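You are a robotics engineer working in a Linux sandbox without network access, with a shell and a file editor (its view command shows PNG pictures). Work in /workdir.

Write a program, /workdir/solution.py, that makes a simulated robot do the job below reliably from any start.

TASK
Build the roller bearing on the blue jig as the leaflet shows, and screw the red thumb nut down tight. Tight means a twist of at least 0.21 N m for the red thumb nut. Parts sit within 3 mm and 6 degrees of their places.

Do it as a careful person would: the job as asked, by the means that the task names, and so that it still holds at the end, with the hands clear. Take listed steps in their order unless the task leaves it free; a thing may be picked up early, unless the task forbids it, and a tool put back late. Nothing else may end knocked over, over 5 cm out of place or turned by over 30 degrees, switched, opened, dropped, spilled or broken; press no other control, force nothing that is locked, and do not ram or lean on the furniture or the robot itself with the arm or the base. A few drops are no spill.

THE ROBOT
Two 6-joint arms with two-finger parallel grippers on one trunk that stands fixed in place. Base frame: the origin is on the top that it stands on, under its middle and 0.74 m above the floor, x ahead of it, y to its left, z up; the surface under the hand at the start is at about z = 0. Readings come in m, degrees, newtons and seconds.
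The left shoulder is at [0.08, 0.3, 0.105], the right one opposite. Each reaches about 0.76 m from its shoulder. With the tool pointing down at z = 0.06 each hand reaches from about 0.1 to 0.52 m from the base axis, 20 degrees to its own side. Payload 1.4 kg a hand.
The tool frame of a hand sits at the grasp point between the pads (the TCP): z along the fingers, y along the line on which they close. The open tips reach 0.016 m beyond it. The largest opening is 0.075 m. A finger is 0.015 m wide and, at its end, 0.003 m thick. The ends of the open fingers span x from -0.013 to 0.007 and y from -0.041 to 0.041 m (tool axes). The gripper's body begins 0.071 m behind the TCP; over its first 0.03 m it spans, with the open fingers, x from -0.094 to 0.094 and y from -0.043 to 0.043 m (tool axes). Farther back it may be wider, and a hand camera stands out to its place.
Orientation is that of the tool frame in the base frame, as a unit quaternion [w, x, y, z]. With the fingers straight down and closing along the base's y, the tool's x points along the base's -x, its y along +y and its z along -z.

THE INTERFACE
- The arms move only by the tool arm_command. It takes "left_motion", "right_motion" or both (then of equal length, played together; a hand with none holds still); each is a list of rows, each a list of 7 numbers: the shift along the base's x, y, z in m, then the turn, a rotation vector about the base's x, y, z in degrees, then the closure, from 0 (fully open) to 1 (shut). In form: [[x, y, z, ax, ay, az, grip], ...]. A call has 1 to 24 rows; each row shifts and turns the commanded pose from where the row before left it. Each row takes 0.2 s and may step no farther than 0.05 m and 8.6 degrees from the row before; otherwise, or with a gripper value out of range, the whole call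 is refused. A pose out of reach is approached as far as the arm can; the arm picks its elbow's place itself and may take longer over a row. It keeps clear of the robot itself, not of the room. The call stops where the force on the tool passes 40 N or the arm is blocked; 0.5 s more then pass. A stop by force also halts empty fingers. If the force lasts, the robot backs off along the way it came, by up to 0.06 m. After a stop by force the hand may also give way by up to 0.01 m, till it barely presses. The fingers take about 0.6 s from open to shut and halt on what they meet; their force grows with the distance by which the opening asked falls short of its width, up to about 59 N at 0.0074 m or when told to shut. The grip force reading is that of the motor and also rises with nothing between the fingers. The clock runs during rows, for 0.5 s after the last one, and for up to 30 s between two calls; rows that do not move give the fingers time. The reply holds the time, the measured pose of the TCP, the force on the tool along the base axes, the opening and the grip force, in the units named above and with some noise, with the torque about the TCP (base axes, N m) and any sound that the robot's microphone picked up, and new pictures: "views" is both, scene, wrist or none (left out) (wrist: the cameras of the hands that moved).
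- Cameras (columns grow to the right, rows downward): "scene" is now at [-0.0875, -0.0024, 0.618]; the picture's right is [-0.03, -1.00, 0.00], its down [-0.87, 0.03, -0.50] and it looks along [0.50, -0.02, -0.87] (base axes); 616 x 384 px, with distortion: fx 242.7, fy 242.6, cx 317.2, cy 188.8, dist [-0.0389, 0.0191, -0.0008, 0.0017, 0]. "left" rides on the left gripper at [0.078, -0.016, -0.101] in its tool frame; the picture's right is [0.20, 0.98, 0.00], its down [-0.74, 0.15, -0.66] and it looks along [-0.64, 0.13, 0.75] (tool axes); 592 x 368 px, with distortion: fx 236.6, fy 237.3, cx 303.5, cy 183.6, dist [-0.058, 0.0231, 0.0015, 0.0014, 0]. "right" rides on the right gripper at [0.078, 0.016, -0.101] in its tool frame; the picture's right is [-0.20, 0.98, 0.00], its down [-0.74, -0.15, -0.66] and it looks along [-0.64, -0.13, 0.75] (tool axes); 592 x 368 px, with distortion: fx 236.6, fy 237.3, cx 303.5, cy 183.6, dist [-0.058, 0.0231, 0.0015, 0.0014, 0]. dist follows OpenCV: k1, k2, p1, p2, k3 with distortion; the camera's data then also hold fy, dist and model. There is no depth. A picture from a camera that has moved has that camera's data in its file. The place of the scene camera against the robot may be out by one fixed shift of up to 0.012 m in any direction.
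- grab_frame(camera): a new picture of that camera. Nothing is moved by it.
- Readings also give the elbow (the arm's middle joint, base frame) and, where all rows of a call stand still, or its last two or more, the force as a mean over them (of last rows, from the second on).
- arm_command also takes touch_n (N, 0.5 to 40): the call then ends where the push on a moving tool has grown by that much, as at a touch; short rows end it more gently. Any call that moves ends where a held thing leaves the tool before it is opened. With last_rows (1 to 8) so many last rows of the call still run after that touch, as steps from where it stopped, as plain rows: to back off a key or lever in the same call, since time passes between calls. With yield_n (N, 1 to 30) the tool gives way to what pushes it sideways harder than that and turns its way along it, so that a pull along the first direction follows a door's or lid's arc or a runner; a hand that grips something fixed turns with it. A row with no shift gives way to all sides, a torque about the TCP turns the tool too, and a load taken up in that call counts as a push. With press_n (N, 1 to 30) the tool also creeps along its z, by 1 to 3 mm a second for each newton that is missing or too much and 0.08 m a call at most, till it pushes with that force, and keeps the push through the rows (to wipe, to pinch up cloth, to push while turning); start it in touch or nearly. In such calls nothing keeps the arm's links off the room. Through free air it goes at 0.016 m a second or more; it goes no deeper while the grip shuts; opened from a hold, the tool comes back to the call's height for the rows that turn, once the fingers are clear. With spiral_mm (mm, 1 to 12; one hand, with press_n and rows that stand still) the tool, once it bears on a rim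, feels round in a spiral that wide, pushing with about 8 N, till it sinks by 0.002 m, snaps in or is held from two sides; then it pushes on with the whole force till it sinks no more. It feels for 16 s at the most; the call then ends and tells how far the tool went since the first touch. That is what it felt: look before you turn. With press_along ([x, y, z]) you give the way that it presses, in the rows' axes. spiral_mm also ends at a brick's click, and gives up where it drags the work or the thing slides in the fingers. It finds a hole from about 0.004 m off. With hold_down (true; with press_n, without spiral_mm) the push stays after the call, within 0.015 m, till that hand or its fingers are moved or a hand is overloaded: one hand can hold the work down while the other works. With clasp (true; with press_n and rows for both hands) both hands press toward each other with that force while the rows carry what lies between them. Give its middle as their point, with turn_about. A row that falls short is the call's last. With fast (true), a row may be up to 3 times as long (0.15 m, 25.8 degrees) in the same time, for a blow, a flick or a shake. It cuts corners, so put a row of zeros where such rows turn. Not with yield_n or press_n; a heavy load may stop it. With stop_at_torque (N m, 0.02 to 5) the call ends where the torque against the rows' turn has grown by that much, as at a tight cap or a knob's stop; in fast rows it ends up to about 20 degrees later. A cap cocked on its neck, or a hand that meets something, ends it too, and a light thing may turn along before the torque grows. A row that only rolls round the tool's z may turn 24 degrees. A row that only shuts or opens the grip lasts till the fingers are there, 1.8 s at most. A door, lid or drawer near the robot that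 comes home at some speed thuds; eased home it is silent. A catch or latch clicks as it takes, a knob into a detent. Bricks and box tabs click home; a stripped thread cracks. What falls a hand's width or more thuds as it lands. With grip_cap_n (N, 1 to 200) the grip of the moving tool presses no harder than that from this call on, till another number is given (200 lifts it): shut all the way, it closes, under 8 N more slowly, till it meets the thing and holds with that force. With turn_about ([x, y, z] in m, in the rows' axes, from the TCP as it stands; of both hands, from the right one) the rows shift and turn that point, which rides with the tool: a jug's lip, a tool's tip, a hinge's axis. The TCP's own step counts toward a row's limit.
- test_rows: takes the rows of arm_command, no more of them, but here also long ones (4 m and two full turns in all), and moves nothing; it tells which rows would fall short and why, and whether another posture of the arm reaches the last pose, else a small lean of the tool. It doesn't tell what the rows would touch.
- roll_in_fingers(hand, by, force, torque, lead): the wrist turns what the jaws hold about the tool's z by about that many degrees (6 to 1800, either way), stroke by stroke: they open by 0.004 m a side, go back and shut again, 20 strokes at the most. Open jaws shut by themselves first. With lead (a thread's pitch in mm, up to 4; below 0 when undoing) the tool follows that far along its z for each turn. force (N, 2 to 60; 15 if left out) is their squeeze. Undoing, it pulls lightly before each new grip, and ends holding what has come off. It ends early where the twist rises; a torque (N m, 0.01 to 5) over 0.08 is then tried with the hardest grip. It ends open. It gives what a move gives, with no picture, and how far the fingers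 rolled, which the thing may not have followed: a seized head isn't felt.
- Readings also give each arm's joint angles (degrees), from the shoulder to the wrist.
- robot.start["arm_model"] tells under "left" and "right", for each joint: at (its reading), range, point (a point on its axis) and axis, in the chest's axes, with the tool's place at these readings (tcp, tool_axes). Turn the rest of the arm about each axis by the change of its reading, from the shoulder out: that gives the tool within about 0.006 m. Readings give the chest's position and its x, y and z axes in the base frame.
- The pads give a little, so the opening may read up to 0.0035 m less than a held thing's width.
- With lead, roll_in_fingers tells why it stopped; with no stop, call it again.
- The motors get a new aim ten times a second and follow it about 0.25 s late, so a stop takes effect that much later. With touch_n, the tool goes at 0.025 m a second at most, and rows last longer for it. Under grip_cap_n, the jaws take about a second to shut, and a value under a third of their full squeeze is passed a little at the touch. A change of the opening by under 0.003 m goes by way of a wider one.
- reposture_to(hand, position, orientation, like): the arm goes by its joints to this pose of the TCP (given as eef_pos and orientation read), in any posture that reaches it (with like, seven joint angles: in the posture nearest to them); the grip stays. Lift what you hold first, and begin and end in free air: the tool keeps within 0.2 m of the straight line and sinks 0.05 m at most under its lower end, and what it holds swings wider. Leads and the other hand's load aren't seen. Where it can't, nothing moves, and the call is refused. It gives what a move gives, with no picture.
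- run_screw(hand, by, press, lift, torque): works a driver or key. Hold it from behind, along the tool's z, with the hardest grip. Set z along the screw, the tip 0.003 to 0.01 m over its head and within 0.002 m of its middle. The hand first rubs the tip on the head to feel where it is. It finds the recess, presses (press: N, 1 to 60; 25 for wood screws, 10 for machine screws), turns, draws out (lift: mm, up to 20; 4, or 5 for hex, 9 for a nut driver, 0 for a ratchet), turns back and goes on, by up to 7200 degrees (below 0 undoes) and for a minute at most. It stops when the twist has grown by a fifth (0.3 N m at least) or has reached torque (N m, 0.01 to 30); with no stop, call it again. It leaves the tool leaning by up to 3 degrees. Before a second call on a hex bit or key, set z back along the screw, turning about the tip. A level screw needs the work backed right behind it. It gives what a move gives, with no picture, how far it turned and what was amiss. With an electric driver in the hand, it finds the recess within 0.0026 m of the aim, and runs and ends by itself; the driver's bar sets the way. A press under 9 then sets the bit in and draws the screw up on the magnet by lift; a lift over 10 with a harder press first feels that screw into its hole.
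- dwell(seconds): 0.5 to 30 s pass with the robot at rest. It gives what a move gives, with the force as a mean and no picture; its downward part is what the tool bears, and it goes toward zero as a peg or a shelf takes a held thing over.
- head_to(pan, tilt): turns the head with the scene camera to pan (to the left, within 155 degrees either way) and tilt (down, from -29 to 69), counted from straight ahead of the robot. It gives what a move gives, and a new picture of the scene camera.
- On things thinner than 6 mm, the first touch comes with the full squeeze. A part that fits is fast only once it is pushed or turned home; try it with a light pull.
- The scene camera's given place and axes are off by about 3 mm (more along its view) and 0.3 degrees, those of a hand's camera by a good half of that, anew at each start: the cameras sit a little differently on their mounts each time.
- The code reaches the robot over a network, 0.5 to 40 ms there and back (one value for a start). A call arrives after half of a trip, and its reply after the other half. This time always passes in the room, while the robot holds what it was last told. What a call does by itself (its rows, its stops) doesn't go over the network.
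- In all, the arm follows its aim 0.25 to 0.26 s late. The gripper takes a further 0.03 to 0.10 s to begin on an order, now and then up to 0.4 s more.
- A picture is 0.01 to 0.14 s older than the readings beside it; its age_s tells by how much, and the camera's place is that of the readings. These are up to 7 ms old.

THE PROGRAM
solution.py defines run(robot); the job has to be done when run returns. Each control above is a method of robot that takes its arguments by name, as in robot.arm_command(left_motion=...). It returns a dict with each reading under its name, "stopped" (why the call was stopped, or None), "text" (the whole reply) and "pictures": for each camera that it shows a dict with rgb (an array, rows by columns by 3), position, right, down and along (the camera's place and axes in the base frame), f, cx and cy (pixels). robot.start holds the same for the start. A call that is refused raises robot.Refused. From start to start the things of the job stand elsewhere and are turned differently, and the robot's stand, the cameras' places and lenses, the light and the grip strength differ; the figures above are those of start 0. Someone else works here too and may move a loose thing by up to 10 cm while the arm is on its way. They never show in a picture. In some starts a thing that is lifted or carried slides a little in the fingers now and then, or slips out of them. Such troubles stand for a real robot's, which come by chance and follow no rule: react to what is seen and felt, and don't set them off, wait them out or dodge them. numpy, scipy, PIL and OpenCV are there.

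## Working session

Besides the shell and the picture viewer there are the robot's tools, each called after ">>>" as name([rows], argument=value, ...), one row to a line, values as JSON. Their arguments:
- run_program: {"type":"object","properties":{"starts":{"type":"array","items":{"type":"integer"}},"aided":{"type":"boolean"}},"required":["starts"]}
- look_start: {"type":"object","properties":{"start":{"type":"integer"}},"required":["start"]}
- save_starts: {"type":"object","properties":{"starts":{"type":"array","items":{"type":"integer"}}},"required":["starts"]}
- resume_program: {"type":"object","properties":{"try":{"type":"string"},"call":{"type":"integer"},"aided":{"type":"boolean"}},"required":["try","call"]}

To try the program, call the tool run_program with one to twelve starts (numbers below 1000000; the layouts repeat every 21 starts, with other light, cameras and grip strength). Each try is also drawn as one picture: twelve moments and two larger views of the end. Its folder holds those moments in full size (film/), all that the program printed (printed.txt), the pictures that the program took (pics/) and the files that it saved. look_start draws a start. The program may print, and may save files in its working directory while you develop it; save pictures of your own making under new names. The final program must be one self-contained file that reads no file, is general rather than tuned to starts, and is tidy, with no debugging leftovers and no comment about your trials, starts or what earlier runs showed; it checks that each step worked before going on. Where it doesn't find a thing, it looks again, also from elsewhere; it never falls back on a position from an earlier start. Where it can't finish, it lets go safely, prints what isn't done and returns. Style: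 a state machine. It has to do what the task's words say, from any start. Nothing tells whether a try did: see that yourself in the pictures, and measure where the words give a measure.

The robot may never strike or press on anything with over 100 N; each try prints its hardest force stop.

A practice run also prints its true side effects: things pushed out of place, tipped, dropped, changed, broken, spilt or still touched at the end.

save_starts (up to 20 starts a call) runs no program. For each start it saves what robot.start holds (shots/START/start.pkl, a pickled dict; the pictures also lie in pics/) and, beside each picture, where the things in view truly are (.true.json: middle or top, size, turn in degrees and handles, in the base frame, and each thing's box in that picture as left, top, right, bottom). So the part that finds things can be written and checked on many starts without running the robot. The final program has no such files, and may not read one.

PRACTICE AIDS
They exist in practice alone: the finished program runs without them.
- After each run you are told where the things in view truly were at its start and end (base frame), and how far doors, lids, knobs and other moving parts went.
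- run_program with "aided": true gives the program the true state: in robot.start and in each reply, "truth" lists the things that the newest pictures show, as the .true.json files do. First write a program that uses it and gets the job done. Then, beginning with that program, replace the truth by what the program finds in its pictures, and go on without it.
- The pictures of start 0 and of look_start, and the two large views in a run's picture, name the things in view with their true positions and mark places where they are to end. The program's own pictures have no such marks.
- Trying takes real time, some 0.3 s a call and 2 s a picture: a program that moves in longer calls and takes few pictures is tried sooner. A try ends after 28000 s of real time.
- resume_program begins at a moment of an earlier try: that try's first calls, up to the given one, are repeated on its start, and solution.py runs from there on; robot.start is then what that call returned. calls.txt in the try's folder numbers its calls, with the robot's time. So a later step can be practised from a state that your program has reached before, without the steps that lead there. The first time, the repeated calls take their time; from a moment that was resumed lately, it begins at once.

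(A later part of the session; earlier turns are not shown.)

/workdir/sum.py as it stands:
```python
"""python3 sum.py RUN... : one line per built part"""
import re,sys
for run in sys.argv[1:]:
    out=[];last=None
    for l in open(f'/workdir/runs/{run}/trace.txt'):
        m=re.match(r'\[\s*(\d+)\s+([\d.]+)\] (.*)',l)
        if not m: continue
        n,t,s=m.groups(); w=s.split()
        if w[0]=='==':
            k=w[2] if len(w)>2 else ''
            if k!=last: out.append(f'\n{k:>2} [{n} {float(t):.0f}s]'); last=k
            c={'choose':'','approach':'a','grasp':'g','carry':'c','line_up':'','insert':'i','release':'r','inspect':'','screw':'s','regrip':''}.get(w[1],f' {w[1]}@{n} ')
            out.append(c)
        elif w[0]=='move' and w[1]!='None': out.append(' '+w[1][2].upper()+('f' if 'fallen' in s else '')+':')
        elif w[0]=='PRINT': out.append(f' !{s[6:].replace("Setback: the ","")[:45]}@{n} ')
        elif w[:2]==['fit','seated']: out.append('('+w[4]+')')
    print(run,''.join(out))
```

>>> run_program(starts=[112,129,117,106,109,114,120,121,122,123,124,125], aided=true)

```text
start 112: the program ran to its end; ended at 1162 s after 472 calls; force stops 0; side effects: none; picture: runs/037_start112/film.png
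truly, at the start (base frame, m): bearing roller middle [0.44, 0.117, 0.013], turned -26.0 degrees; bearing roller middle [0.305, -0.294, 0.013], turned 5.0 degrees; bearing roller middle [0.461, -0.061, 0.013], turned 65.0 degrees; bearing roller middle [0.583, -0.145, 0.013], turned 114.0 degrees; bearing roller middle [0.295, 0.257, 0.013], turned 116.0 degrees; bearing roller middle [0.423, 0.206, 0.013], turned 119.0 degrees; bearing roller middle [0.164, 0.097, 0.013], turned 33.0 degrees; bearing roller middle [0.516, -0.211, 0.013], turned -87.0 degrees; bearing roller middle [0.335, -0.221, 0.013], turned 85.0 degrees; bearing roller middle [0.246, 0.019, 0.013], turned -132.0 degrees; bearing roller middle [0.435, -0.214, 0.013], turned -51.0 degrees; bearing roller middle [0.207, -0.027, 0.013], turned -133.0 degrees; ribbed inner ring middle [0.126, -0.023, 0.016], turned -79.0 degrees; brass cage middle [0.394, 0.308, 0.013], turned -76.0 degrees; wide outer ring middle [0.245, 0.382, 0.018], turned -173.0 degrees; thin angle ring middle [0.058, 0.17, 0.007], turned 105.0 degrees
truly, at the end (base frame, m): bearing roller middle [0.32, 0.156, 0.03], turned 65.0 degrees; bearing roller middle [0.351, 0.102, 0.03], turned 109.0 degrees; bearing roller middle [0.288, 0.138, 0.03], turned 6.0 degrees; bearing roller middle [0.338, 0.088, 0.03], turned -171.0 degrees; bearing roller middle [0.288, 0.101, 0.03], turned 8.0 degrees; bearing roller middle [0.32, 0.083, 0.03], turned 61.0 degrees; bearing roller middle [0.351, 0.138, 0.03], turned 108.0 degrees; bearing roller middle [0.338, 0.152, 0.03], turned 4.0 degrees; bearing roller middle [0.301, 0.088, 0.03], turned 101.0 degrees; bearing roller middle [0.283, 0.119, 0.03], turned 138.0 degrees; bearing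 roller middle [0.301, 0.151, 0.03], turned 157.0 degrees; bearing roller middle [0.356, 0.12, 0.03], turned -74.0 degrees; ribbed inner ring middle [0.32, 0.12, 0.028], turned -39.0 degrees; brass cage middle [0.32, 0.12, 0.025], turned -120.0 degrees; wide outer ring middle [0.32, 0.121, 0.03], turned 111.0 degrees; thin angle ring middle [0.32, 0.12, 0.05], turned 151.0 degrees
Setback: the left arm stopped: stopped in row 10 (left hand): the held thing left the tool; the commanded pose is now the measured one
Setback: the fingers did not get down beside the cage
Setback: the right arm stopped: right hand out of reach, approached as far as the arm can
Setback: the angle ring has shifted in the fingers
The bearing is built and the thumb nut is tight.
calls 472 built 18

start 129: the program ran to its end; ended at 1156 s after 428 calls; force stops 0; side effects: none; picture: runs/037_start129/film.png
truly, at the start (base frame, m): bearing roller middle [0.143, 0.238, 0.013], turned -41.0 degrees; bearing roller middle [0.423, -0.119, 0.013], turned 56.0 degrees; bearing roller middle [0.401, -0.163, 0.013], turned -143.0 degrees; bearing roller middle [0.141, 0.152, 0.013], turned 156.0 degrees; bearing roller middle [0.214, 0.091, 0.013], turned 160.0 degrees; bearing roller middle [0.364, -0.035, 0.013], turned 67.0 degrees; bearing roller middle [0.311, 0.199, 0.013], turned -110.0 degrees; bearing roller middle [0.086, -0.18, 0.013], turned -119.0 degrees; bearing roller middle [0.297, -0.288, 0.013], turned -60.0 degrees; bearing roller middle [0.144, -0.034, 0.013], turned -49.0 degrees; bearing roller middle [0.489, -0.243, 0.013], turned -142.0 degrees; bearing roller middle [0.123, -0.164, 0.013], turned -138.0 degrees; ribbed inner ring middle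 [0.449, 0.027, 0.016], turned 43.0 degrees; brass cage middle [0.238, 0.233, 0.013], turned 2.0 degrees; wide outer ring middle [0.309, 0.375, 0.018], turned -40.0 degrees; clamp disc middle [0.383, 0.23, 0.005], turned 159.0 degrees
truly, at the end (base frame, m): bearing roller middle [0.301, 0.101, 0.03], turned -140.0 degrees; bearing roller middle [0.338, 0.038, 0.03], turned -18.0 degrees; bearing roller middle [0.337, 0.102, 0.03], turned -8.0 degrees; bearing roller middle [0.319, 0.034, 0.03], turned 127.0 degrees; bearing roller middle [0.356, 0.07, 0.03], turned -153.0 degrees; bearing roller middle [0.351, 0.089, 0.03], turned -157.0 degrees; bearing roller middle [0.319, 0.106, 0.03], turned -35.0 degrees; bearing roller middle [0.288, 0.088, 0.03], turned 17.0 degrees; bearing roller middle [0.283, 0.07, 0.03], turned -123.0 degrees; bearing roller middle [0.301, 0.038, 0.03], turned -67.0 degrees; bearing roller middle [0.287, 0.051, 0.03], turned 86.0 degrees; ribbed inner ring middle [0.32, 0.07, 0.028], turned -62.0 degrees; brass cage middle [0.319, 0.07, 0.025], turned -29.0 degrees; wide outer ring middle [0.319, 0.07, 0.03], turned -100.0 degrees; thin angle ring middle [0.32, 0.07, 0.05], turned 120.0 degrees; clamp disc middle [0.32, 0.07, 0.062], turned 128.0 degrees
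Setback: the right arm stopped: right hand out of reach, approached as far as the arm can
Setback: the left arm stopped: left hand out of reach, approached as far as the arm can
Setback: the right arm stopped: right hand out of reach, approached as far as the arm can
Setback: the left arm stopped: left hand out of reach, approached as far as the arm can
Setback: it found no way there; nothing moved
Setback: the left arm stopped: left hand out of reach, approached as far as the arm can
Setback: the left arm stopped: left hand out of reach, approached as far as the arm can
The bearing is built and the thumb nut is tight.
calls 427 built 18

start 117: the program ran to its end; ended at 1030 s after 311 calls; force stops 0; side effects: none; picture: runs/037_start117/film.png
truly, at the start (base frame, m): bearing roller middle [0.443, 0.136, 0.013], turned 81.0 degrees; bearing roller middle [0.394, 0.108, 0.013], turned 140.0 degrees; bearing roller middle [0.165, 0.114, 0.013], turned -133.0 degrees; bearing roller middle [0.161, 0.034, 0.013], turned 0.0 degrees; bearing roller middle [0.087, -0.007, 0.013], turned -93.0 degrees; bearing roller middle [0.052, -0.172, 0.013], turned 150.0 degrees; bearing roller middle [0.355, -0.123, 0.013], turned 56.0 degrees; bearing roller middle [0.291, -0.237, 0.013], turned -143.0 degrees; bearing roller middle [0.113, 0.056, 0.013], turned 136.0 degrees; bearing roller middle [0.063, 0.046, 0.013], turned -131.0 degrees; bearing roller middle [0.469, -0.218, 0.013], turned 61.0 degrees; bearing roller middle [0.518, -0.136, 0.013], turned 167.0 degrees; ribbed inner ring middle [0.249, 0.269, 0.016], turned 49.0 degrees; brass cage middle [0.067, 0.152, 0.013], turned 29.0 degrees; wide outer ring middle [0.213, 0.39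, 0.018], turned 172.0 degrees; thin angle ring middle [0.401, 0.234, 0.007], turned -30.0 degrees
truly, at the end (base frame, m): bearing roller middle [0.301, 0.139, 0.03], turned -176.0 degrees; bearing roller middle [0.27, 0.159, 0.03], turned -119.0 degrees; bearing roller middle [0.306, 0.12, 0.03], turned -89.0 degrees; bearing roller middle [0.268, 0.083, 0.03], turned 3.0 degrees; bearing roller middle [0.288, 0.152, 0.03], turned 112.0 degrees; bearing roller middle [0.052, -0.172, 0.013], turned 150.0 degrees; bearing roller middle [0.237, 0.103, 0.03], turned -122.0 degrees; bearing roller middle [0.252, 0.152, 0.03], turned 146.0 degrees; bearing roller middle [0.232, 0.122, 0.03], turned 18.0 degrees; bearing roller middle [0.25, 0.089, 0.03], turned 139.0 degrees; bearing roller middle [0.287, 0.088, 0.03], turned 15.0 degrees; bearing roller middle [0.238, 0.139, 0.03], turned -72.0 degrees; ribbed inner ring middle [0.27, 0.12, 0.028], turned 4.0 degrees; brass cage middle [0.269, 0.121, 0.025], turned -61.0 degrees; wide outer ring middle [0.213, 0.39, 0.018], turned 172.0 degrees; thin angle ring middle [0.401, 0.234, 0.007], turned -30.0 degrees
Setback: the cage has shifted in the fingers
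Setback: the fingers did not get down beside the cage
Setback: the fingers did not get down beside the cage
Setback: the right arm stopped: right hand out of reach, approached as far as the arm can
Setback: the right arm stopped: right hand out of reach, approached as far as the arm can
Setback: the right arm stopped: right hand out of reach, approached as far as the arm can
Setback: the right arm stopped: right hand out of reach, approached as far as the arm can
Setback: the right arm stopped: right hand out of reach, approached as far as the arm can
Setback: the right arm stopped: right hand out of reach, approached as far as the arm can
Setback: the right arm stopped: right hand out of reach, approached as far as the arm can
Setback: the right arm stopped: right hand out of reach, approached as far as the arm can
Setback: the right arm stopped: right hand out of reach, approached as far as the arm can
Setback: the left arm stopped: left hand out of reach, approached as far as the arm can
Setback: the right arm stopped: right hand out of reach, approached as far as the arm can
Not done: roller, outer ring, angle ring, clamp disc, thumb nut
calls 311 built 13

start 106: the program ran to its end; ended at 1073 s after 433 calls; force stops 0; side effects: none; picture: runs/037_start106/film.png
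truly, at the start (base frame, m): bearing roller middle [0.2, -0.022, 0.013], turned 37.0 degrees; bearing roller middle [0.229, 0.047, 0.013], turned 94.0 degrees; bearing roller middle [0.439, -0.025, 0.013], turned 6.0 degrees; bearing roller middle [0.551, -0.164, 0.013], turned 70.0 degrees; bearing roller middle [0.398, -0.084, 0.013], turned 27.0 degrees; bearing roller middle [0.108, 0.003, 0.013], turned 28.0 degrees; bearing roller middle [0.115, 0.147, 0.013], turned -97.0 degrees; bearing roller middle [0.411, -0.265, 0.013], turned -48.0 degrees; bearing roller middle [0.24, -0.23, 0.013], turned 154.0 degrees; bearing roller middle [0.297, 0.017, 0.013], turned -137.0 degrees; bearing roller middle [0.158, -0.03, 0.013], turned 67.0 degrees; bearing roller middle [0.402, -0.215, 0.013], turned -143.0 degrees; ribbed inner ring middle [0.194, 0.2, 0.016], turned -9.0 degrees; brass cage middle [0.35, 0.315, 0.013], turned -83.0 degrees; wide outer ring middle [0.374, 0.475, 0.018], turned 77.0 degrees; thin angle ring middle [0.221, 0.383, 0.007], turned 82.0 degrees
truly, at the end (base frame, m): bearing roller middle [0.283, 0.121, 0.03], turned -36.0 degrees; bearing roller middle [0.356, 0.12, 0.03], turned 124.0 degrees; bearing roller middle [0.302, 0.152, 0.03], turned 14.0 degrees; bearing roller middle [0.339, 0.151, 0.03], turned -139.0 degrees; bearing roller middle [0.338, 0.088, 0.03], turned -109.0 degrees; bearing roller middle [0.352, 0.138, 0.03], turned 88.0 degrees; bearing roller middle [0.287, 0.102, 0.03], turned -170.0 degrees; bearing roller middle [0.289, 0.139, 0.03], turned 113.0 degrees; bearing roller middle [0.319, 0.083, 0.03], turned -165.0 degrees; bearing roller middle [0.321, 0.156, 0.03], turned -160.0 degrees; bearing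 roller middle [0.301, 0.088, 0.03], turned -126.0 degrees; ribbed inner ring middle [0.32, 0.12, 0.028], turned -24.0 degrees; brass cage middle [0.32, 0.12, 0.025], turned -151.0 degrees; wide outer ring middle [0.319, 0.121, 0.03], turned 0.0 degrees; thin angle ring middle [0.32, 0.12, 0.05], turned 7.0 degrees; clamp disc middle [0.319, 0.12, 0.062], turned -150.0 degrees
Setback: the left arm stopped: stopped in row 9 (left hand): the held thing left the tool; the commanded pose is now the measured one
Setback: the right arm stopped: stopped in row 15 (right hand): the held thing left the tool; the commanded pose is now the measured one
The bearing is built and the thumb nut is tight.
calls 433 built 18

start 109: the program ran to its end; ended at 970 s after 374 calls; force stops 0; side effects: none; picture: runs/037_start109/film.png
truly, at the start (base frame, m): bearing roller middle [0.318, 0.066, 0.013], turned 87.0 degrees; bearing roller middle [0.236, 0.153, 0.013], turned 171.0 degrees; bearing roller middle [0.448, 0.04, 0.013], turned -78.0 degrees; bearing roller middle [0.359, -0.06, 0.013], turned -38.0 degrees; bearing roller middle [0.325, -0.158, 0.013], turned -61.0 degrees; bearing roller middle [0.183, 0.183, 0.013], turned -175.0 degrees; bearing roller middle [0.264, 0.115, 0.013], turned -95.0 degrees; bearing roller middle [0.078, -0.102, 0.013], turned -96.0 degrees; bearing roller middle [0.389, 0.296, 0.013], turned 84.0 degrees; bearing roller middle [0.428, -0.066, 0.013], turned -77.0 degrees; bearing roller middle [0.093, 0.112, 0.013], turned -168.0 degrees; bearing roller middle [0.146, 0.092, 0.013], turned -74.0 degrees; ribbed inner ring middle [0.383, 0.487, 0.016], turned 19.0 degrees; brass cage middle [0.535, 0.123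, 0.013], turned -102.0 degrees; wide outer ring middle [0.618, 0.423, 0.018], turned -47.0 degrees; thin angle ring middle [0.319, 0.357, 0.007], turned 149.0 degrees
truly, at the end (base frame, m): bearing roller middle [0.407, 0.116, 0.03], turned 87.0 degrees; bearing roller middle [0.389, 0.177, 0.03], turned -84.0 degrees; bearing roller middle [0.391, 0.106, 0.03], turned 167.0 degrees; bearing roller middle [0.371, 0.176, 0.03], turned -8.0 degrees; bearing roller middle [0.416, 0.152, 0.03], turned 46.0 degrees; bearing roller middle [0.372, 0.106, 0.03], turned 124.0 degrees; bearing roller middle [0.417, 0.133, 0.03], turned -62.0 degrees; bearing roller middle [0.406, 0.168, 0.03], turned 25.0 degrees; bearing roller middle [0.346, 0.15, 0.03], turned 61.0 degrees; bearing roller middle [0.346, 0.132, 0.03], turned -91.0 degrees; bearing roller middle [0.355, 0.166, 0.03], turned -3.0 degrees; bearing roller middle [0.356, 0.116, 0.03], turned -102.0 degrees; ribbed inner ring middle [0.382, 0.141, 0.028], turned -39.0 degrees; brass cage middle [0.381, 0.142, 0.025], turned 16.0 degrees; wide outer ring middle [0.382, 0.141, 0.03], turned -65.0 degrees; thin angle ring middle [0.382, 0.141, 0.05], turned 105.0 degrees
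The bearing is built and the thumb nut is tight.
calls 374 built 18

start 114: the program ran to its end; ended at 1047 s after 440 calls; force stops 0; side effects: none; picture: runs/037_start114/film.png
truly, at the start (base frame, m): bearing roller middle [0.436, 0.072, 0.013], turned 25.0 degrees; bearing roller middle [0.429, -0.04, 0.013], turned 17.0 degrees; bearing roller middle [0.221, 0.192, 0.013], turned 67.0 degrees; bearing roller middle [0.093, 0.085, 0.013], turned -73.0 degrees; bearing roller middle [0.232, 0.137, 0.013], turned 2.0 degrees; bearing roller middle [0.123, -0.019, 0.013], turned -156.0 degrees; bearing roller middle [0.329, -0.122, 0.013], turned 87.0 degrees; bearing roller middle [0.227, 0.345, 0.013], turned -75.0 degrees; bearing roller middle [0.497, -0.001, 0.013], turned 150.0 degrees; bearing roller middle [0.462, -0.108, 0.013], turned -21.0 degrees; bearing roller middle [0.195, -0.023, 0.013], turned -145.0 degrees; bearing roller middle [0.182, 0.103, 0.013], turned -52.0 degrees; ribbed inner ring middle [0.437, 0.187, 0.016], turned 146.0 degrees; brass cage middle [0.322, 0.441, 0.013], turned 86.0 degrees; wide outer ring middle [0.046, 0.493, 0.018], turned 62.0 degrees; thin angle ring middle [0.437, 0.349, 0.007], turned 1.0 degrees
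truly, at the end (base frame, m): bearing roller middle [0.301, 0.252, 0.03], turned -168.0 degrees; bearing roller middle [0.301, 0.189, 0.03], turned 95.0 degrees; bearing roller middle [0.319, 0.184, 0.03], turned -88.0 degrees; bearing roller middle [0.338, 0.189, 0.03], turned -28.0 degrees; bearing roller middle [0.288, 0.202, 0.03], turned 160.0 degrees; bearing roller middle [0.337, 0.253, 0.03], turned -33.0 degrees; bearing roller middle [0.283, 0.221, 0.03], turned 112.0 degrees; bearing roller middle [0.351, 0.202, 0.03], turned -120.0 degrees; bearing roller middle [0.288, 0.239, 0.03], turned 45.0 degrees; bearing roller middle [0.351, 0.239, 0.03], turned -55.0 degrees; bearing roller middle [0.319, 0.257, 0.03], turned 69.0 degrees; ribbed inner ring middle [0.32, 0.22, 0.028], turned 146.0 degrees; brass cage middle [0.319, 0.221, 0.025], turned 0.0 degrees; wide outer ring middle [0.319, 0.221, 0.03], turned -60.0 degrees; thin angle ring middle [0.32, 0.22, 0.05], turned -14.0 degrees; clamp disc middle [0.32, 0.22, 0.062], turned -154.0 degrees
The bearing is built and the thumb nut is tight.
calls 440 built 18

start 120: the program ran to its end; ended at 970 s after 377 calls; force stops 0; side effects: none; picture: runs/037_start120/film.png
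truly, at the start (base frame, m): bearing roller middle [0.422, 0.043, 0.013], turned -132.0 degrees; bearing roller middle [0.452, 0.104, 0.013], turned -160.0 degrees; bearing roller middle [0.125, -0.081, 0.013], turned -171.0 degrees; bearing roller middle [0.454, -0.08, 0.013], turned -60.0 degrees; bearing roller middle [0.484, 0.206, 0.013], turned -61.0 degrees; bearing roller middle [0.208, -0.051, 0.013], turned 10.0 degrees; bearing roller middle [0.221, 0.115, 0.013], turned -138.0 degrees; bearing roller middle [0.374, 0.035, 0.013], turned -66.0 degrees; bearing roller middle [0.155, 0.081, 0.013], turned -178.0 degrees; bearing roller middle [0.413, -0.148, 0.013], turned -45.0 degrees; bearing roller middle [0.365, 0.255, 0.013], turned 177.0 degrees; bearing roller middle [0.478, 0.053, 0.013], turned 127.0 degrees; ribbed inner ring middle [0.236, 0.309, 0.016], turned 5.0 degrees; brass cage middle [0.132, 0.162, 0.013], turned 146.0 degrees; wide outer ring middle [0.448, 0.474, 0.018], turned 34.0 degrees; thin angle ring middle [0.291, 0.462, 0.007], turned -107.0 degrees
truly, at the end (base frame, m): bearing roller middle [0.289, 0.102, 0.03], turned -161.0 degrees; bearing roller middle [0.303, 0.152, 0.03], turned 15.0 degrees; bearing roller middle [0.284, 0.121, 0.03], turned 133.0 degrees; bearing roller middle [0.352, 0.103, 0.03], turned -57.0 degrees; bearing roller middle [0.338, 0.151, 0.03], turned 63.0 degrees; bearing roller middle [0.321, 0.084, 0.03], turned -153.0 degrees; bearing roller middle [0.321, 0.157, 0.03], turned 100.0 degrees; bearing roller middle [0.339, 0.089, 0.03], turned -162.0 degrees; bearing roller middle [0.289, 0.139, 0.03], turned 106.0 degrees; bearing roller middle [0.352, 0.139, 0.03], turned -153.0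 degrees; bearing roller middle [0.302, 0.089, 0.03], turned 175.0 degrees; ribbed inner ring middle [0.32, 0.12, 0.028], turned -55.0 degrees; brass cage middle [0.321, 0.121, 0.025], turned 150.0 degrees; wide outer ring middle [0.321, 0.12, 0.03], turned -23.0 degrees; thin angle ring middle [0.32, 0.12, 0.05], turned -180.0 degrees; clamp disc middle [0.319, 0.12, 0.062], turned 84.0 degrees
The bearing is built and the thumb nut is tight.
calls 377 built 18

start 121: the program ran to its end; ended at 989 s after 409 calls; force stops 0; side effects: none; picture: runs/037_start121/film.png
truly, at the start (base frame, m): bearing roller middle [0.162, 0.069, 0.013], turned 107.0 degrees; bearing roller middle [0.542, -0.213, 0.013], turned 110.0 degrees; bearing roller middle [0.169, 0.119, 0.013], turned -12.0 degrees; bearing roller middle [0.444, -0.016, 0.013], turned 128.0 degrees; bearing roller middle [0.453, 0.022, 0.013], turned -19.0 degrees; bearing roller middle [0.591, -0.19, 0.013], turned 16.0 degrees; bearing roller middle [0.098, -0.038, 0.013], turned 65.0 degrees; bearing roller middle [0.386, -0.081, 0.013], turned -85.0 degrees; bearing roller middle [0.41, -0.164, 0.013], turned 157.0 degrees; bearing roller middle [0.353, -0.377, 0.013], turned -48.0 degrees; bearing roller middle [0.252, 0.132, 0.013], turned 178.0 degrees; bearing roller middle [0.295, -0.37, 0.013], turned 20.0 degrees; ribbed inner ring middle [0.175, -0.042, 0.016], turned -59.0 degrees; brass cage middle [0.388, 0.194, 0.013], turned -144.0 degrees; wide outer ring middle [0.404, 0.399, 0.018], turned 40.0 degrees; thin angle ring middle [0.235, 0.292, 0.007], turned -113.0 degrees
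truly, at the end (base frame, m): bearing roller middle [0.318, -0.016, 0.03], turned 90.0 degrees; bearing roller middle [0.288, 0.039, 0.03], turned -28.0 degrees; bearing roller middle [0.32, 0.056, 0.03], turned 107.0 degrees; bearing roller middle [0.287, 0.003, 0.03], turned -68.0 degrees; bearing roller middle [0.352, 0.037, 0.03], turned -82.0 degrees; bearing roller middle [0.35, 0.0, 0.03], turned 60.0 degrees; bearing roller middle [0.283, 0.022, 0.03], turned -11.0 degrees; bearing roller middle [0.302, 0.052, 0.03], turned 139.0 degrees; bearing roller middle [0.3, -0.01, 0.03], turned 157.0 degrees; bearing roller middle [0.336, -0.013, 0.03], turned -81.0 degrees; bearing roller middle [0.356, 0.019, 0.03], turned -155.0 degrees; bearing roller middle [0.339, 0.051, 0.03], turned 93.0 degrees; ribbed inner ring middle [0.32, 0.02, 0.028], turned -30.0 degrees; brass cage middle [0.319, 0.02, 0.025], turned 178.0 degrees; wide outer ring middle [0.32, 0.021, 0.03], turned -21.0 degrees; thin angle ring middle [0.32, 0.02, 0.05], turned -172.0 degrees
The bearing is built and the thumb nut is tight.
calls 409 built 18

start 122: the program ran to its end; ended at 978 s after 368 calls; force stops 0; side effects: none; picture: runs/037_start122/film.png
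truly, at the start (base frame, m): bearing roller middle [0.536, -0.191, 0.013], turned 81.0 degrees; bearing roller middle [0.22, 0.027, 0.013], turned 107.0 degrees; bearing roller middle [0.201, 0.157, 0.013], turned 23.0 degrees; bearing roller middle [0.208, 0.096, 0.013], turned -76.0 degrees; bearing roller middle [0.246, 0.221, 0.013], turned 151.0 degrees; bearing roller middle [0.463, 0.088, 0.013], turned 158.0 degrees; bearing roller middle [0.425, -0.128, 0.013], turned 165.0 degrees; bearing roller middle [0.2, -0.219, 0.013], turned -32.0 degrees; bearing roller middle [0.165, -0.092, 0.013], turned -86.0 degrees; bearing roller middle [0.486, 0.04, 0.013], turned -147.0 degrees; bearing roller middle [0.139, 0.042, 0.013], turned 171.0 degrees; bearing roller middle [0.442, 0.034, 0.013], turned 47.0 degrees; ribbed inner ring middle [0.262, 0.293, 0.016], turned -85.0 degrees; brass cage middle [0.441, -0.045, 0.013], turned 174.0 degrees; wide outer ring middle [0.41, 0.285, 0.018], turned -170.0 degrees; thin angle ring middle [0.318, 0.434, 0.007], turned 107.0 degrees
truly, at the end (base frame, m): bearing roller middle [0.351, 0.101, 0.03], turned 110.0 degrees; bearing roller middle [0.351, 0.138, 0.03], turned -178.0 degrees; bearing roller middle [0.283, 0.119, 0.03], turned -69.0 degrees; bearing roller middle [0.288, 0.101, 0.03], turned -150.0 degrees; bearing roller middle [0.356, 0.119, 0.03], turned 137.0 degrees; bearing roller middle [0.301, 0.151, 0.03], turned 11.0 degrees; bearing roller middle [0.288, 0.137, 0.03], turned -12.0 degrees; bearing roller middle [0.301, 0.088, 0.03], turned 113.0 degrees; bearing roller middle [0.319, 0.083, 0.03], turned -86.0 degrees; bearing roller middle [0.338, 0.151, 0.03], turned 47.0 degrees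; bearing roller middle [0.319, 0.156, 0.03], turned -56.0 degrees; bearing roller middle [0.337, 0.088, 0.03], turned -86.0 degrees; ribbed inner ring middle [0.32, 0.12, 0.028], turned -115.0 degrees; brass cage middle [0.319, 0.119, 0.025], turned 60.0 degrees; wide outer ring middle [0.319, 0.121, 0.03], turned 161.0 degrees; thin angle ring middle [0.32, 0.12, 0.05], turned 50.0 degrees
The bearing is built and the thumb nut is tight.
calls 368 built 18

start 123: the program ran to its end; ended at 1276 s after 506 calls; force stops 0; side effects: none; picture: runs/037_start123/film.png
truly, at the start (base frame, m): bearing roller middle [0.083, 0.11, 0.013], turned 174.0 degrees; bearing roller middle [0.438, 0.241, 0.013], turned 178.0 degrees; bearing roller middle [0.213, 0.254, 0.013], turned 127.0 degrees; bearing roller middle [0.227, 0.027, 0.013], turned -75.0 degrees; bearing roller middle [0.46, -0.253, 0.013], turned 44.0 degrees; bearing roller middle [0.204, -0.182, 0.013], turned -117.0 degrees; bearing roller middle [0.186, 0.094, 0.013], turned 23.0 degrees; bearing roller middle [0.174, 0.032, 0.013], turned -86.0 degrees; bearing roller middle [0.475, -0.061, 0.013], turned 17.0 degrees; bearing roller middle [0.469, -0.097, 0.013], turned -2.0 degrees; bearing roller middle [0.28, -0.278, 0.013], turned -44.0 degrees; bearing roller middle [0.3, 0.016, 0.013], turned -55.0 degrees; ribbed inner ring middle [0.188, 0.361, 0.016], turned -172.0 degrees; brass cage middle [0.346, 0.32, 0.013], turned -141.0 degrees; wide outer ring middle [0.38, 0.51, 0.018], turned 50.0 degrees; thin angle ring middle [0.097, 0.461, 0.007], turned 73.0 degrees
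truly, at the end (base frame, m): bearing roller middle [0.32, 0.084, 0.03], turned 173.0 degrees; bearing roller middle [0.351, 0.139, 0.03], turned -168.0 degrees; bearing roller middle [0.288, 0.103, 0.03], turned 9.0 degrees; bearing roller middle [0.284, 0.121, 0.03], turned -164.0 degrees; bearing roller middle [0.338, 0.152, 0.03], turned -148.0 degrees; bearing roller middle [0.338, 0.089, 0.03], turned 18.0 degrees; bearing roller middle [0.302, 0.152, 0.03], turned 173.0 degrees; bearing roller middle [0.32, 0.157, 0.03], turned 50.0 degrees; bearing roller middle [0.289, 0.139, 0.03], turned 138.0 degrees; bearing roller middle [0.301, 0.089, 0.03], turned -75.0 degrees; bearing roller middle [0.351, 0.103, 0.03], turned 94.0 degrees; bearing roller middle [0.356, 0.121, 0.03], turned -8.0 degrees; ribbed inner ring middle [0.32, 0.12, 0.028], turned 82.0 degrees; brass cage middle [0.32, 0.121, 0.025], turned 120.0 degrees; wide outer ring middle [0.319, 0.121, 0.03], turned -8.0 degrees; thin angle ring middle [0.32, 0.12, 0.05], turned -47.0 degrees
The bearing is built and the thumb nut is tight.
calls 506 built 18

start 124: the program ran to its end; ended at 1035 s after 444 calls; force stops 0; side effects: none; picture: runs/037_start124/film.png
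truly, at the start (base frame, m): bearing roller middle [0.15, 0.25, 0.013], turned -176.0 degrees; bearing roller middle [0.352, 0.018, 0.013], turned -69.0 degrees; bearing roller middle [0.235, 0.011, 0.013], turned 64.0 degrees; bearing roller middle [0.307, -0.215, 0.013], turned -169.0 degrees; bearing roller middle [0.22, 0.21, 0.013], turned -164.0 degrees; bearing roller middle [0.186, -0.006, 0.013], turned 104.0 degrees; bearing roller middle [0.428, 0.249, 0.013], turned 170.0 degrees; bearing roller middle [0.467, -0.026, 0.013], turned 155.0 degrees; bearing roller middle [0.185, -0.156, 0.013], turned -40.0 degrees; bearing roller middle [0.456, 0.141, 0.013], turned -177.0 degrees; bearing roller middle [0.182, 0.078, 0.013], turned -92.0 degrees; bearing roller middle [0.234, -0.215, 0.013], turned 30.0 degrees; ribbed inner ring middle [0.447, 0.078, 0.016], turned 99.0 degrees; brass cage middle [0.333, 0.254, 0.013], turned -177.0 degrees; wide outer ring middle [0.345, 0.384, 0.018], turned -65.0 degrees; clamp disc middle [0.47, -0.147, 0.005], turned -107.0 degrees
truly, at the end (base frame, m): bearing roller middle [0.337, 0.152, 0.03], turned -130.0 degrees; bearing roller middle [0.351, 0.139, 0.03], turned -5.0 degrees; bearing roller middle [0.319, 0.156, 0.03], turned -175.0 degrees; bearing roller middle [0.302, 0.087, 0.03], turned 133.0 degrees; bearing roller middle [0.283, 0.119, 0.03], turned 72.0 degrees; bearing roller middle [0.356, 0.12, 0.03], turned 165.0 degrees; bearing roller middle [0.32, 0.083, 0.03], turned 111.0 degrees; bearing roller middle [0.352, 0.102, 0.03], turned -130.0 degrees; bearing roller middle [0.339, 0.088, 0.03], turned 83.0 degrees; bearing roller middle [0.288, 0.101, 0.03], turned 140.0 degrees;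 bearing roller middle [0.301, 0.151, 0.03], turned 61.0 degrees; bearing roller middle [0.288, 0.137, 0.03], turned -177.0 degrees; ribbed inner ring middle [0.32, 0.12, 0.028], turned 174.0 degrees; brass cage middle [0.32, 0.12, 0.025], turned 121.0 degrees; wide outer ring middle [0.32, 0.119, 0.03], turned -112.0 degrees; thin angle ring middle [0.32, 0.12, 0.05], turned 123.0 degrees
Setback: the left arm stopped: stopped in row 9 (left hand): the held thing left the tool; the commanded pose is now the measured one
The bearing is built and the thumb nut is tight.
calls 444 built 18

start 125: the program ran to its end; ended at 978 s after 400 calls; force stops 0; side effects: none; picture: runs/037_start125/film.png
truly, at the start (base frame, m): bearing roller middle [0.208, -0.353, 0.013], turned 32.0 degrees; bearing roller middle [0.177, -0.087, 0.013], turned 35.0 degrees; bearing roller middle [0.171, -0.188, 0.013], turned -176.0 degrees; bearing roller middle [0.197, -0.13, 0.013], turned -109.0 degrees; bearing roller middle [0.312, -0.381, 0.013], turned 128.0 degrees; bearing roller middle [0.076, 0.069, 0.013], turned -119.0 degrees; bearing roller middle [0.443, 0.011, 0.013], turned -40.0 degrees; bearing roller middle [0.31, -0.342, 0.013], turned 4.0 degrees; bearing roller middle [0.462, -0.138, 0.013], turned -59.0 degrees; bearing roller middle [0.467, 0.079, 0.013], turned 145.0 degrees; bearing roller middle [0.148, -0.024, 0.013], turned -33.0 degrees; bearing roller middle [0.394, -0.263, 0.013], turned -63.0 degrees; ribbed inner ring middle [0.153, 0.157, 0.016], turned 54.0 degrees; brass cage middle [0.436, 0.188, 0.013], turned -113.0 degrees; wide outer ring middle [0.228, 0.316, 0.018], turned 175.0 degrees; thin angle ring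 middle [0.297, 0.196, 0.007], turned 164.0 degrees
truly, at the end (base frame, m): bearing roller middle [0.35, 0.0, 0.03], turned 62.0 degrees; bearing roller middle [0.356, 0.019, 0.03], turned 109.0 degrees; bearing roller middle [0.288, 0.038, 0.03], turned -67.0 degrees; bearing roller middle [0.32, 0.056, 0.03], turned -56.0 degrees; bearing roller middle [0.3, -0.011, 0.03], turned -107.0 degrees; bearing roller middle [0.287, 0.003, 0.03], turned 136.0 degrees; bearing roller middle [0.351, 0.037, 0.03], turned -114.0 degrees; bearing roller middle [0.338, 0.051, 0.03], turned 76.0 degrees; bearing roller middle [0.336, -0.012, 0.03], turned -166.0 degrees; bearing roller middle [0.318, -0.017, 0.03], turned -4.0 degrees; bearing roller middle [0.283, 0.021, 0.03], turned -108.0 degrees; bearing roller middle [0.301, 0.051, 0.03], turned 53.0 degrees; ribbed inner ring middle [0.32, 0.02, 0.028], turned 55.0 degrees; brass cage middle [0.319, 0.02, 0.025], turned -121.0 degrees; wide outer ring middle [0.319, 0.02, 0.03], turned 145.0 degrees; thin angle ring middle [0.32, 0.02, 0.05], turned 149.0 degrees
Setback: the right arm stopped: right hand out of reach, approached as far as the arm can
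The bearing is built and the thumb nut is tight.
calls 400 built 18
```

```bash
cd /workdir && for s in 112 129 117 106 109 114 120 121 122 123 124 125; do python3 sum.py 037_start$s | grep -v -E '^ *[0-9]+ \[[0-9]+ [0-9]+s\] L:agcir\([01]\.[0-9]+\)$' | grep -v -E 'begin@|finish@' | cut -c1-330 | sed 's/arm stopped: //g; s/ hand out of reach,[a-z ]*/ OOR/g; s/ recover@[0-9]* //g; s/\( search@[0-9]* \)\{3,\}/ search+ /g'; done
```

```text
037_start112 
 0 [0 0s] survey@0  L:agc !left stopped in row 10 (left han@20  search@22  survey@22  L:agcir(0.98)
 1 [44 177s] L:ag !fingers did not get down beside the cage@54  L:agcir(0.93)
 8 [149 415s] R:ag set_down@169  R:ag set_down@183  !right right OOR@184  set_down@184  R:ag set_down@196  R:ag set_down@207  R:ag set_down@217  R:ag set_down@223  L:agcir(0.96)
12 [282 727s] L:agciir(1.00)
15 [338 829s] L:agc !angle ring has shifted in the fingers@345  set_down@345  L:agcir(0.74)
16 [360 878s] L:agciir(0.92)
17 [376 911s] L:agcissssssssssr(0.72)
037_start129 
 0 [0 0s] survey@0  L:agcir(0.96)
 9 [146 378s] R:agcir(1.00)
10 [167 452s] R:ag set_down@171  R:ag set_down@178  R:ag set_down@192  R:a L:agcir(0.95)
13 [237 624s] R:ag !right right OOR@241  L:ag !left left OOR@247  R:ag !right right OOR@254  L:ag !left left OOR@260  !Setback: it found no way there; not
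16 [315 848s] L:agciir(0.86)
17 [330 879s] R:ag set_down@334  L:agcissssssssssr(0.75)
037_start117 
 0 [0 0s] survey@0  L:agcir(0.94)
 1 [25 108s] L:agc !cage has shifted in the fingers@30  set_down@30  L:ag !fingers did not get down beside the cage@43  L:ag !fingers did not get down beside the cage@54  search@55  survey@55  L:agcir(0.95)
 7 [135 406s] L:agcir(0.46) press@151 
 8 [154 454s] R:ag set_down@165  R:agcir(0.96)
 9 [181 542s] R:agcir(1.00)
10 [204 581s] R:ag set_down@210  R:ag set_down@225  L:agcir(0.90)
13 [259 733s] R:ag !right right OOR@263  R:ag !right right OOR@267  R:a R:a !right right OOR@271  R:ag !right right OOR@275  R:ag !right right ha
037_start106 
 0 [0 0s] survey@0  L:agcir(0.90)
 7 [118 304s] L:agcir(0.92) press@133 
 8 [136 346s] L:a L:agcir(0.83)
10 [162 416s] R:ag set_down@181  R:ag set_down@188  R:ag set_down@195  R:ag set_down@202  L:agc !left stopped in row 9 (left hand@212  L:agcir(0.92)
14 [266 674s] L:agcir(0.97) press@279 
17 [314 773s] R:ag set_down@321  !right stopped in row 15 (right h@322  L:agciissssssssssr(0.75)
037_start109 
 0 [0 0s] survey@0  L:agcir(0.86)
 8 [129 346s] L:agciir(1.00)
12 [181 464s] R:ag set_down@192  R:ag set_down@198  L:agcir(1.00)
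14 [231 604s] L:ag set_down@235  L:agcir(0.91)
16 [269 679s] R:ag set_down@274  L:agcir(1.00)
17 [291 737s] L:agcissssssssssr(0.78)
037_start114 
 0 [0 0s] survey@0  L:agcir(0.83)
 4 [64 197s] L:agcir(0.50) press@77 
 9 [143 370s] L:agciir(1.00)
10 [173 422s] L:a L:agcir(0.88)
12 [210 500s] R:ag set_down@225  R:ag set_down@239  L:agcir(0.96)
16 [313 728s] R:ag set_down@326  L:agcir(0.94)
17 [348 801s] L:agcissssssssssr(0.58) press@433 
037_start120 
 0 [0 0s] survey@0  L:agcir(0.96)
12 [175 442s] R:agcir(0.88)
13 [194 507s] R:ag set_down@197  L:agcir(1.00)
16 [250 625s] R:ag set_down@255  L:agcir(1.00)
17 [271 685s] R:ag set_down@281  L:agcissssssssssr(0.68) press@370 
037_start121 
 0 [0 0s] survey@0  L:agcir(0.86)
 4 [70 207s] L:agcir(0.68) press@91 
 9 [152 393s] R:agcir(0.96) press@176 
10 [179 477s] R:agcir(0.94)
11 [197 510s] R:agcir(0.83)
12 [222 549s] R:agcir(0.88)
13 [238 584s] R:ag set_down@249  L:agcir(0.81)
16 [293 703s] R:agcir(0.94)
17 [311 742s] R:agcissssssssssr(0.77)
037_start122 
 0 [0 0s] survey@0  L:agcir(0.84)
 4 [56 190s] L:agcir(0.62) press@74 
11 [152 415s] R:agcir(0.92)
12 [171 478s] R:agcir(1.00)
13 [191 518s] R:ag set_down@195  R:agcir(0.96)
16 [245 638s] R:ag set_down@250  L:agcir(0.98)
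17 [269 699s] R:ag set_down@277  L:agcissssssssssr(0.73)
037_start123 
 0 [0 0s] survey@0  L:agcir(0.96)
 4 [59 197s] L:agcir(0.67) press@69 
 6 [94 275s] L:agcir(0.88) press@117 
10 [166 431s] R:ag set_down@185  R:ag set_down@200  R:ag set_down@214  R:ag set_down@225  L:agcir(0.96)
15 [309 740s] search@309  survey@309  search+  sear
17 [395 985s] R:ag set_down@407  L:agcissssssssssr(0.78)
037_start124 
 0 [0 0s] survey@0  L:agcir(0.90)
 6 [124 301s] L:agcir(1.00) press@142 
 8 [157 372s] L:agcir(0.88) press@170 
11 [198 469s] R:agcir(1.00)
12 [223 537s] R:agcir(1.00)
13 [243 574s] R:ag set_down@252  L:agcir(0.86)
16 [306 700s] R:ag set_down@316  L:agc !left stopped in row 9 (left hand@330  L:agciir(0.94)
17 [353 795s] L:agcissssssssssr(0.77)
037_start125 
 0 [0 0s] survey@0  L:agcir(0.85)
 8 [136 352s] R:agcir(0.75)
 9 [158 426s] R:agcir(1.00)
10 [172 458s] R:agcir(0.94)
11 [185 487s] R:agcir(0.79)
12 [201 518s] R:agcir(0.88)
13 [217 548s] R:agcir(0.80)
14 [231 578s] L:agciiir(0.92)
16 [278 666s] R:agciiiiir(0.81)
17 [304 725s] R:agcissssssssssr !right right OOR@391 sr(0.78)
```

```bash
cd /workdir && awk -F'[][]' '$2+0>=259 && $2+0<=311' runs/037_start117/trace.txt | grep -v -E 'fit sight|look bias|PRINT|built \[' | cut -c1-200 | head -120
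```

```text
[259  733.0]     arm_command left 8 p [231.  130.7 112.4] w 19.4 F [-1.1, 1.4, -0.5] T 0.0 4.9s
[259  733.0]       miss [-0.11 -0.46  0.23 -0.18  0.   -0.04] mm [-0.57 -0.08  0.76]
[259  733.0] == inspect 12
[259  733.0]       fit watch_built filled_cage sup 0.74 n 91 d [-0.1  -0.17  0.03] [ 0.  -0.  -0.1]
[259  733.0]       fit seated roller_shape sup 1.00 n 24 d [ 0.04 -0.09  0.13] [-0.01 -0.    0.  ]
[259  733.0] == choose 13
[259  733.0]    move ('right', 'roller', array([  53.08, -172.33,    0.  ]), 'pitch -15', 'cost 1.93', 'q', array([84.59, -6.13, 33.91, 78.03,  2.94,  5.29]), 'direct', False) cpu 6.9
[259  733.0] == approach 13
[260  745.7]     arm_command left 23 p [  8.  570.9 146.7] w 74.4 F [-0.3, -2.7, -0.9] T -0.03 10.4s
[260  745.7]       miss [ 0.04 -1.05  1.87 -0.88  0.9   0.47] mm [-2.36 -4.71 -3.41]
[261  751.2]     arm_command right 24 p [  58.6 -172.    88.8] w 31.8 F [0.9, 2.2, -0.9] T 0.01 4.9s
[262  752.0]     arm_command right 1 p [  58.9 -171.8   88.8] w 31.8 F [-0.6, 0.8, 0.2] T -0.01 2.1s
[262  752.0]       miss [-0.17 -0.14 -0.05  0.35  0.07 -0.08] mm [ 0.15 -1.01  1.07]
[262  752.0] == grasp 13
[263  754.0]     arm_command right 7 p [  58.8 -174.1   77.7] w 31.8 F [-0.1, 0.0, 0.4] T -0.03 2.1s
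[263  754.0] == recover 13
[264  755.0]     reposture_to right 0 p [  97.2 -167.5   87.1] w 31.8 F [-0.6, -1.5, -0.7] T 0.0 1.1s
[265  757.4]     arm_command right 9 p [  58.3 -173.6  111. ] w 31.8 F [0.6, 0.0, 0.1] T -0.01 3.9s
[265  757.4]       miss [ 0.11  0.32 -0.17  0.06  0.09  0.08] mm [-0.53  0.6  -0.03]
[265  757.4] == choose 13
[265  757.4]    move ('right', 'roller', array([  53.41, -173.87,    0.  ]), 'pitch -22', 'cost 3.65', 'q', array([ 97.21,   0.61,  31.05,  81.25,  -2.44, -11.22]), 'direct', False) cpu 7.1
[265  757.4] == approach 13
[266  769.0]     arm_command right 7 p [  59.2 -169.9   87.6] w 31.8 F [0.3, 0.5, 0.0] T -0.03 11.8s
[266  769.0]       miss [-0.4   0.03 -0.08  0.21  0.25  0.59] mm [-0.19 -0.61  0.53]
[266  769.0] == grasp 13
[267  770.8]     arm_command right 7 p [  58.9 -170.1   84.3] w 31.8 F [0.1, -0.1, 0.6] T -0.03 1.8s
[267  770.8] == recover 13
[268  771.7]     reposture_to right 0 p [  63.4 -175.    99.2] w 31.8 F [0.0, -0.9, -0.8] T -0.03 1.8s
[269  774.3]     arm_command right 10 p [  58.8 -171.   109.7] w 31.8 F [0.1, 1.1, -0.2] T -0.01 3.9s
[269  774.3]       miss [-0.02  0.16  0.34 -0.26  0.08 -0.13] mm [-0.02 -0.59 -1.62]
[269  774.3] == choose 13
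[269  774.3]    move ('right', 'roller', array([ 659.53, -323.27,    0.  ]), 'pitch 40', 'cost 1.28', 'q', array([ -2.66,  50.91, -42.05,  42.78,   1.64,  -5.92]), 'direct', False) cpu 6.0
[269  774.3] == approach 13
[270  788.6]     arm_command right 24 p [ 649.9 -332.5   73.2] w 31.8 F [-0.1, -1.3, 0.5] T 0.03 13.5s
[270  788.6]       miss [-0.42  1.23 -1.79  1.59  0.16 -0.26] mm [-0.77 -4.07 -4.06]
[270  788.6] == choose 13
[270  788.6]    move ('right', 'roller', array([  52.98, -173.6 ,    0.  ]), 'pitch -15', 'cost 4.19', 'q', array([109.11,  -8.79,  36.13,  77.31,  -6.12, -29.08]), 'direct', False) cpu 11.4
[270  788.6] == approach 13
[271  806.6]     arm_command right 24 p [  68.9 -140.9   95.7] w 31.8 F [0.0, 2.0, 0.6] T -0.05 15.4s
[271  806.6] == recover 13
[272  807.6]     reposture_to right 0 p [ 111.7 -107.   116.9] w 31.8 F [-0.2, -1.6, -0.5] T 0.03 1.1s
[273  809.8]     arm_command right 8 p [  68.4 -142.6  110. ] w 31.8 F [0.2, 1.0, 0.5] T -0.04 3.8s
[273  809.8]       miss [ 0.09 -0.16  0.33 -0.09  0.03  0.46] mm [-0.42 -1.35 -0.72]
[273  809.8] == choose 13
[273  809.8]    move ('right', 'roller', array([  52.88, -173.82,    0.  ]), 'pitch -15', 'cost 4.71', 'q', array([84.57, -6.38, 34.24, 78.09,  2.96,  5.24]), 'direct', False) cpu 11.2
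[273  809.8] == approach 13
[274  825.5]     arm_command right 10 p [  60.2 -172.7   86.8] w 31.8 F [0.0, 0.1, 0.1] T 0.04 14.0s
[274  825.5]       miss [-0.13  0.05  0.08  0.05 -0.1  -0.29] mm [ 0.75 -0.67 -0.21]
[274  825.5] == grasp 13
[275  827.7]     arm_command right 7 p [  60.2 -175.3   78.3] w 31.8 F [0.4, 0.1, 1.3] T 0.0 2.1s
[275  827.7] == recover 13
[276  828.6]     reposture_to right 0 p [  60.8 -163.5   88.4] w 31.8 F [0.5, -1.9, -1.7] T 0.01 1.0s
[277  831.1]     arm_command right 10 p [  59.8 -177.   110.1] w 31.8 F [0.6, 0.6, 0.2] T 0.01 3.6s
[277  831.1]       miss [ 0.02 -0.15  0.47 -0.06  0.01  0.1 ] mm [-0.33 -1.88 -0.99]
[277  831.1] == choose 13
[277  831.1]    move ('right', 'roller', array([  53.38, -173.52,    0.  ]), 'pitch -22', 'cost 6.40', 'q', array([ 97.2 ,   0.76,  30.92,  81.28,  -2.43, -11.27]), 'direct', False) cpu 11.6
[277  831.1] == approach 13
[278  846.4]     arm_command right 7 p [  59.8 -170.    87.9] w 31.8 F [0.4, 0.9, 0.4] T 0.03 13.7s
[278  846.4]       miss [-0.48 -0.33  0.12  0.17  0.21  0.23] mm [ 0.46 -1.23  0.76]
[278  846.4] == grasp 13
[279  848.3]     arm_command right 7 p [  59.7 -170.4   82.4] w 31.8 F [-0.3, -0.8, 1.5] T -0.04 1.7s
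[279  848.3] == recover 13
[280  849.2]     reposture_to right 0 p [  65.  -174.9   99.5] w 31.8 F [0.4, -0.2, -0.9] T -0.03 1.0s
[281  851.8]     arm_command right 10 p [  59.1 -171.   110.5] w 31.8 F [0.4, 0.7, -0.5] T -0.02 4.2s
[281  851.8]       miss [-0.06  0.31  0.12 -0.11  0.09  0.77] mm [-0.68 -0.32 -1.07]
[281  851.8] == choose 13
[281  851.8]    move ('right', 'roller', array([  53.39, -173.66,    0.  ]), 'pitch -15', 'cost 6.76', 'q', array([108.96,  -8.83,  36.16,  77.32,  -6.14, -29.23]), 'direct', False) cpu 13.8
[281  851.8] == approach 13
[282  869.6]     arm_command right 7 p [  58.4 -169.3  107.1] w 31.8 F [0.5, 2.1, -0.5] T -0.02 15.6s
[282  869.6] == recover 13
[283  870.5]     reposture_to right 0 p [  68.8 -171.6  104.9] w 31.8 F [-0.5, 0.5, 0.9] T 0.01 1.2s
[284  872.5]     arm_command right 7 p [  58.4 -169.5  109.5] w 31.8 F [0.2, -0.3, 0.2] T -0.02 3.4s
[284  872.5]       miss [-0.12  0.33  0.33 -0.35  0.01  0.33] mm [ 0.05 -0.28 -2.06]
[284  872.5] == choose 13
[284  872.5]    move ('right', 'roller', array([  53.27, -173.79,    0.  ]), 'pitch -15', 'cost 7.20', 'q', array([71.99, -9.36, 36.76, 77.24,  7.26, 22.19]), 'direct', False) cpu 17.0
[284  872.5] == approach 13
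[285  895.5]     arm_command right 12 p [  62.7 -171.5   86.9] w 31.8 F [-0.1, 0.4, 0.8] T -0.03 19.9s
[285  895.5]       miss [ 0.    0.23 -0.09  0.09 -0.09 -0.28] mm [ 0.4  -0.22 -0.09]
[285  895.5] == grasp 13
[286  897.0]     arm_command right 7 p [  62.  -174.4   78.6] w 31.8 F [-0.1, 0.7, 0.8] T 0.02 1.5s
[286  897.0] == recover 13
[287  897.9]     reposture_to right 0 p [  56.2 -173.4   89.4] w 31.8 F [0.1, -1.1, -0.6] T -0.03 1.0s
[288  900.5]     arm_command right 10 p [  61.2 -173.7  109.6] w 31.8 F [-1.0, 0.2, -0.4] T 0.03 3.9s
[288  900.5]       miss [ 0.03  0.15  0.27 -0.38  0.08  0.54] mm [-0.51  0.58 -1.58]
[288  900.5] == choose 13
[288  900.5]    move ('right', 'roller', array([  53.23, -174.17,    0.  ]), 'pitch -15', 'cost 7.28', 'q', array([84.42, -6.47, 34.34, 78.11,  2.93,  5.09]), 'direct', False) cpu 13.7
[288  900.5] == approach 13
[289  918.0]     arm_command right 7 p [  60.  -173.3   86.9] w 31.8 F [0.2, 0.0, 0.1] T -0.02 15.4s
[289  918.0]       miss [-0.2  -0.01  0.09  0.05  0.09  0.29] mm [-0.09 -0.53 -0.07]
[289  918.0] == grasp 13
[290  920.2]     arm_command right 7 p [  60.  -173.4   75.7] w 31.8 F [0.2, -0.7, 1.1] T 0.0 1.9s
[290  920.2] == recover 13
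[291  921.1]     reposture_to right 0 p [  66.9 -174.1   98. ] w 31.8 F [-0.3, -0.7, -1.2] T 0.0 1.0s
[292  923.7]     arm_command right 10 p [  59.6 -174.2  109.8] w 31.8 F [-0.5, -0.5, -0.5] T -0.01 3.7s
[292  923.7]       miss [ 0.13 -0.14  0.37 -0.2  -0.03  0.03] mm [-0.33 -0.91 -1.05]
[292  923.7] == choose 13
[292  923.7]    move ('right', 'roller', array([  52.98, -173.86,    0.  ]), 'pitch -22', 'cost 9.00', 'q', array([ 97.26,   0.69,  31.  ,  81.29,  -2.39, -11.23]), 'direct', False) cpu 16.8
[292  923.7] == approach 13
[293  944.6]     arm_command right 7 p [  58.4 -169.2   87.5] w 31.8 F [0.1, -0.8, -0.5] T 0.01 17.7s
[293  944.6]       miss [-0.36  0.15 -0.18  0.16  0.4   0.52] mm [-0.74 -0.02  0.36]
[293  944.6] == grasp 13
[294  946.4]     arm_command right 7 p [  58.2 -169.    86. ] w 31.8 F [1.2, 0.8, 1.4] T -0.03 1.7s
[294  946.4] == recover 13
[295  947.3]     reposture_to right 0 p [  65.2 -174.    99.7] w 31.8 F [0.2, 0.2, -0.6] T 0.02 1.2s
[296  949.9]     arm_command right 10 p [  58.  -170.2  109.8] w 31.8 F [0.6, 0.7, -0.7] T -0.01 4.4s
[296  949.9]       miss [ 0.09  0.19  0.4  -0.26  0.06 -0.09] mm [-0.22 -0.86 -1.77]
[296  949.9] == choose 13
[296  949.9]    move ('left', 'roller', array([  52.93, -173.85,    0.  ]), 'pitch 30', 'cost 9.39', 'q', array([-94.67,  25.83,  -8.15,  39.64,   8.5 , -17.96]), 'direct', False) cpu 17.4
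[296  949.9] == approach 13
[297  976.1]     arm_command right 24 p [  83.5 -566.4  141.1] w 75.0 F [-1.8, 2.2, -0.8] T -0.01 21.3s
[298  977.1]     arm_command right 2 p [  10.8 -574.6  147.5] w 75.0 F [0.9, 2.4, -2.5] T 0.0 2.0s
[298  977.1]       miss [-0.21 -0.15  0.71 -0.31  0.2  -0.06] mm [-0.21  1.6  -2.44]
[299  982.7]     arm_command left 24 p [428.7 125.3 112.9] w 31.9 F [-3.9, 0.1, -1.6] T -0.05 5.2s
[300  986.5]     arm_command left 16 p [  27.8 -180.    97.4] w 31.9 F [-0.5, 0.7, -0.4] T -0.03 5.2s
[300  986.5]       miss [-0.48  0.2   0.27 -0.09  0.36 -0.05] mm [-2.91  1.01 -3.01]
[300  986.5] == grasp 13
[301  988.8]     arm_command left 9 p [  33.7 -181.5   85.3] w 31.9 F [-0.4, -0.2, 1.1] T 0.03 2.3s
[301  988.8] == recover 13
[302  989.7]     reposture_to left 0 p [  71.  -184.9   98.4] w 31.9 F [-0.2, 2.2, 0.0] T 0.0 1.0s
[303  992.0]     arm_command left 9 p [  31.  -180.4  128.5] w 31.9 F [-0.6, 0.2, 0.1] T 0.0 3.7s
```

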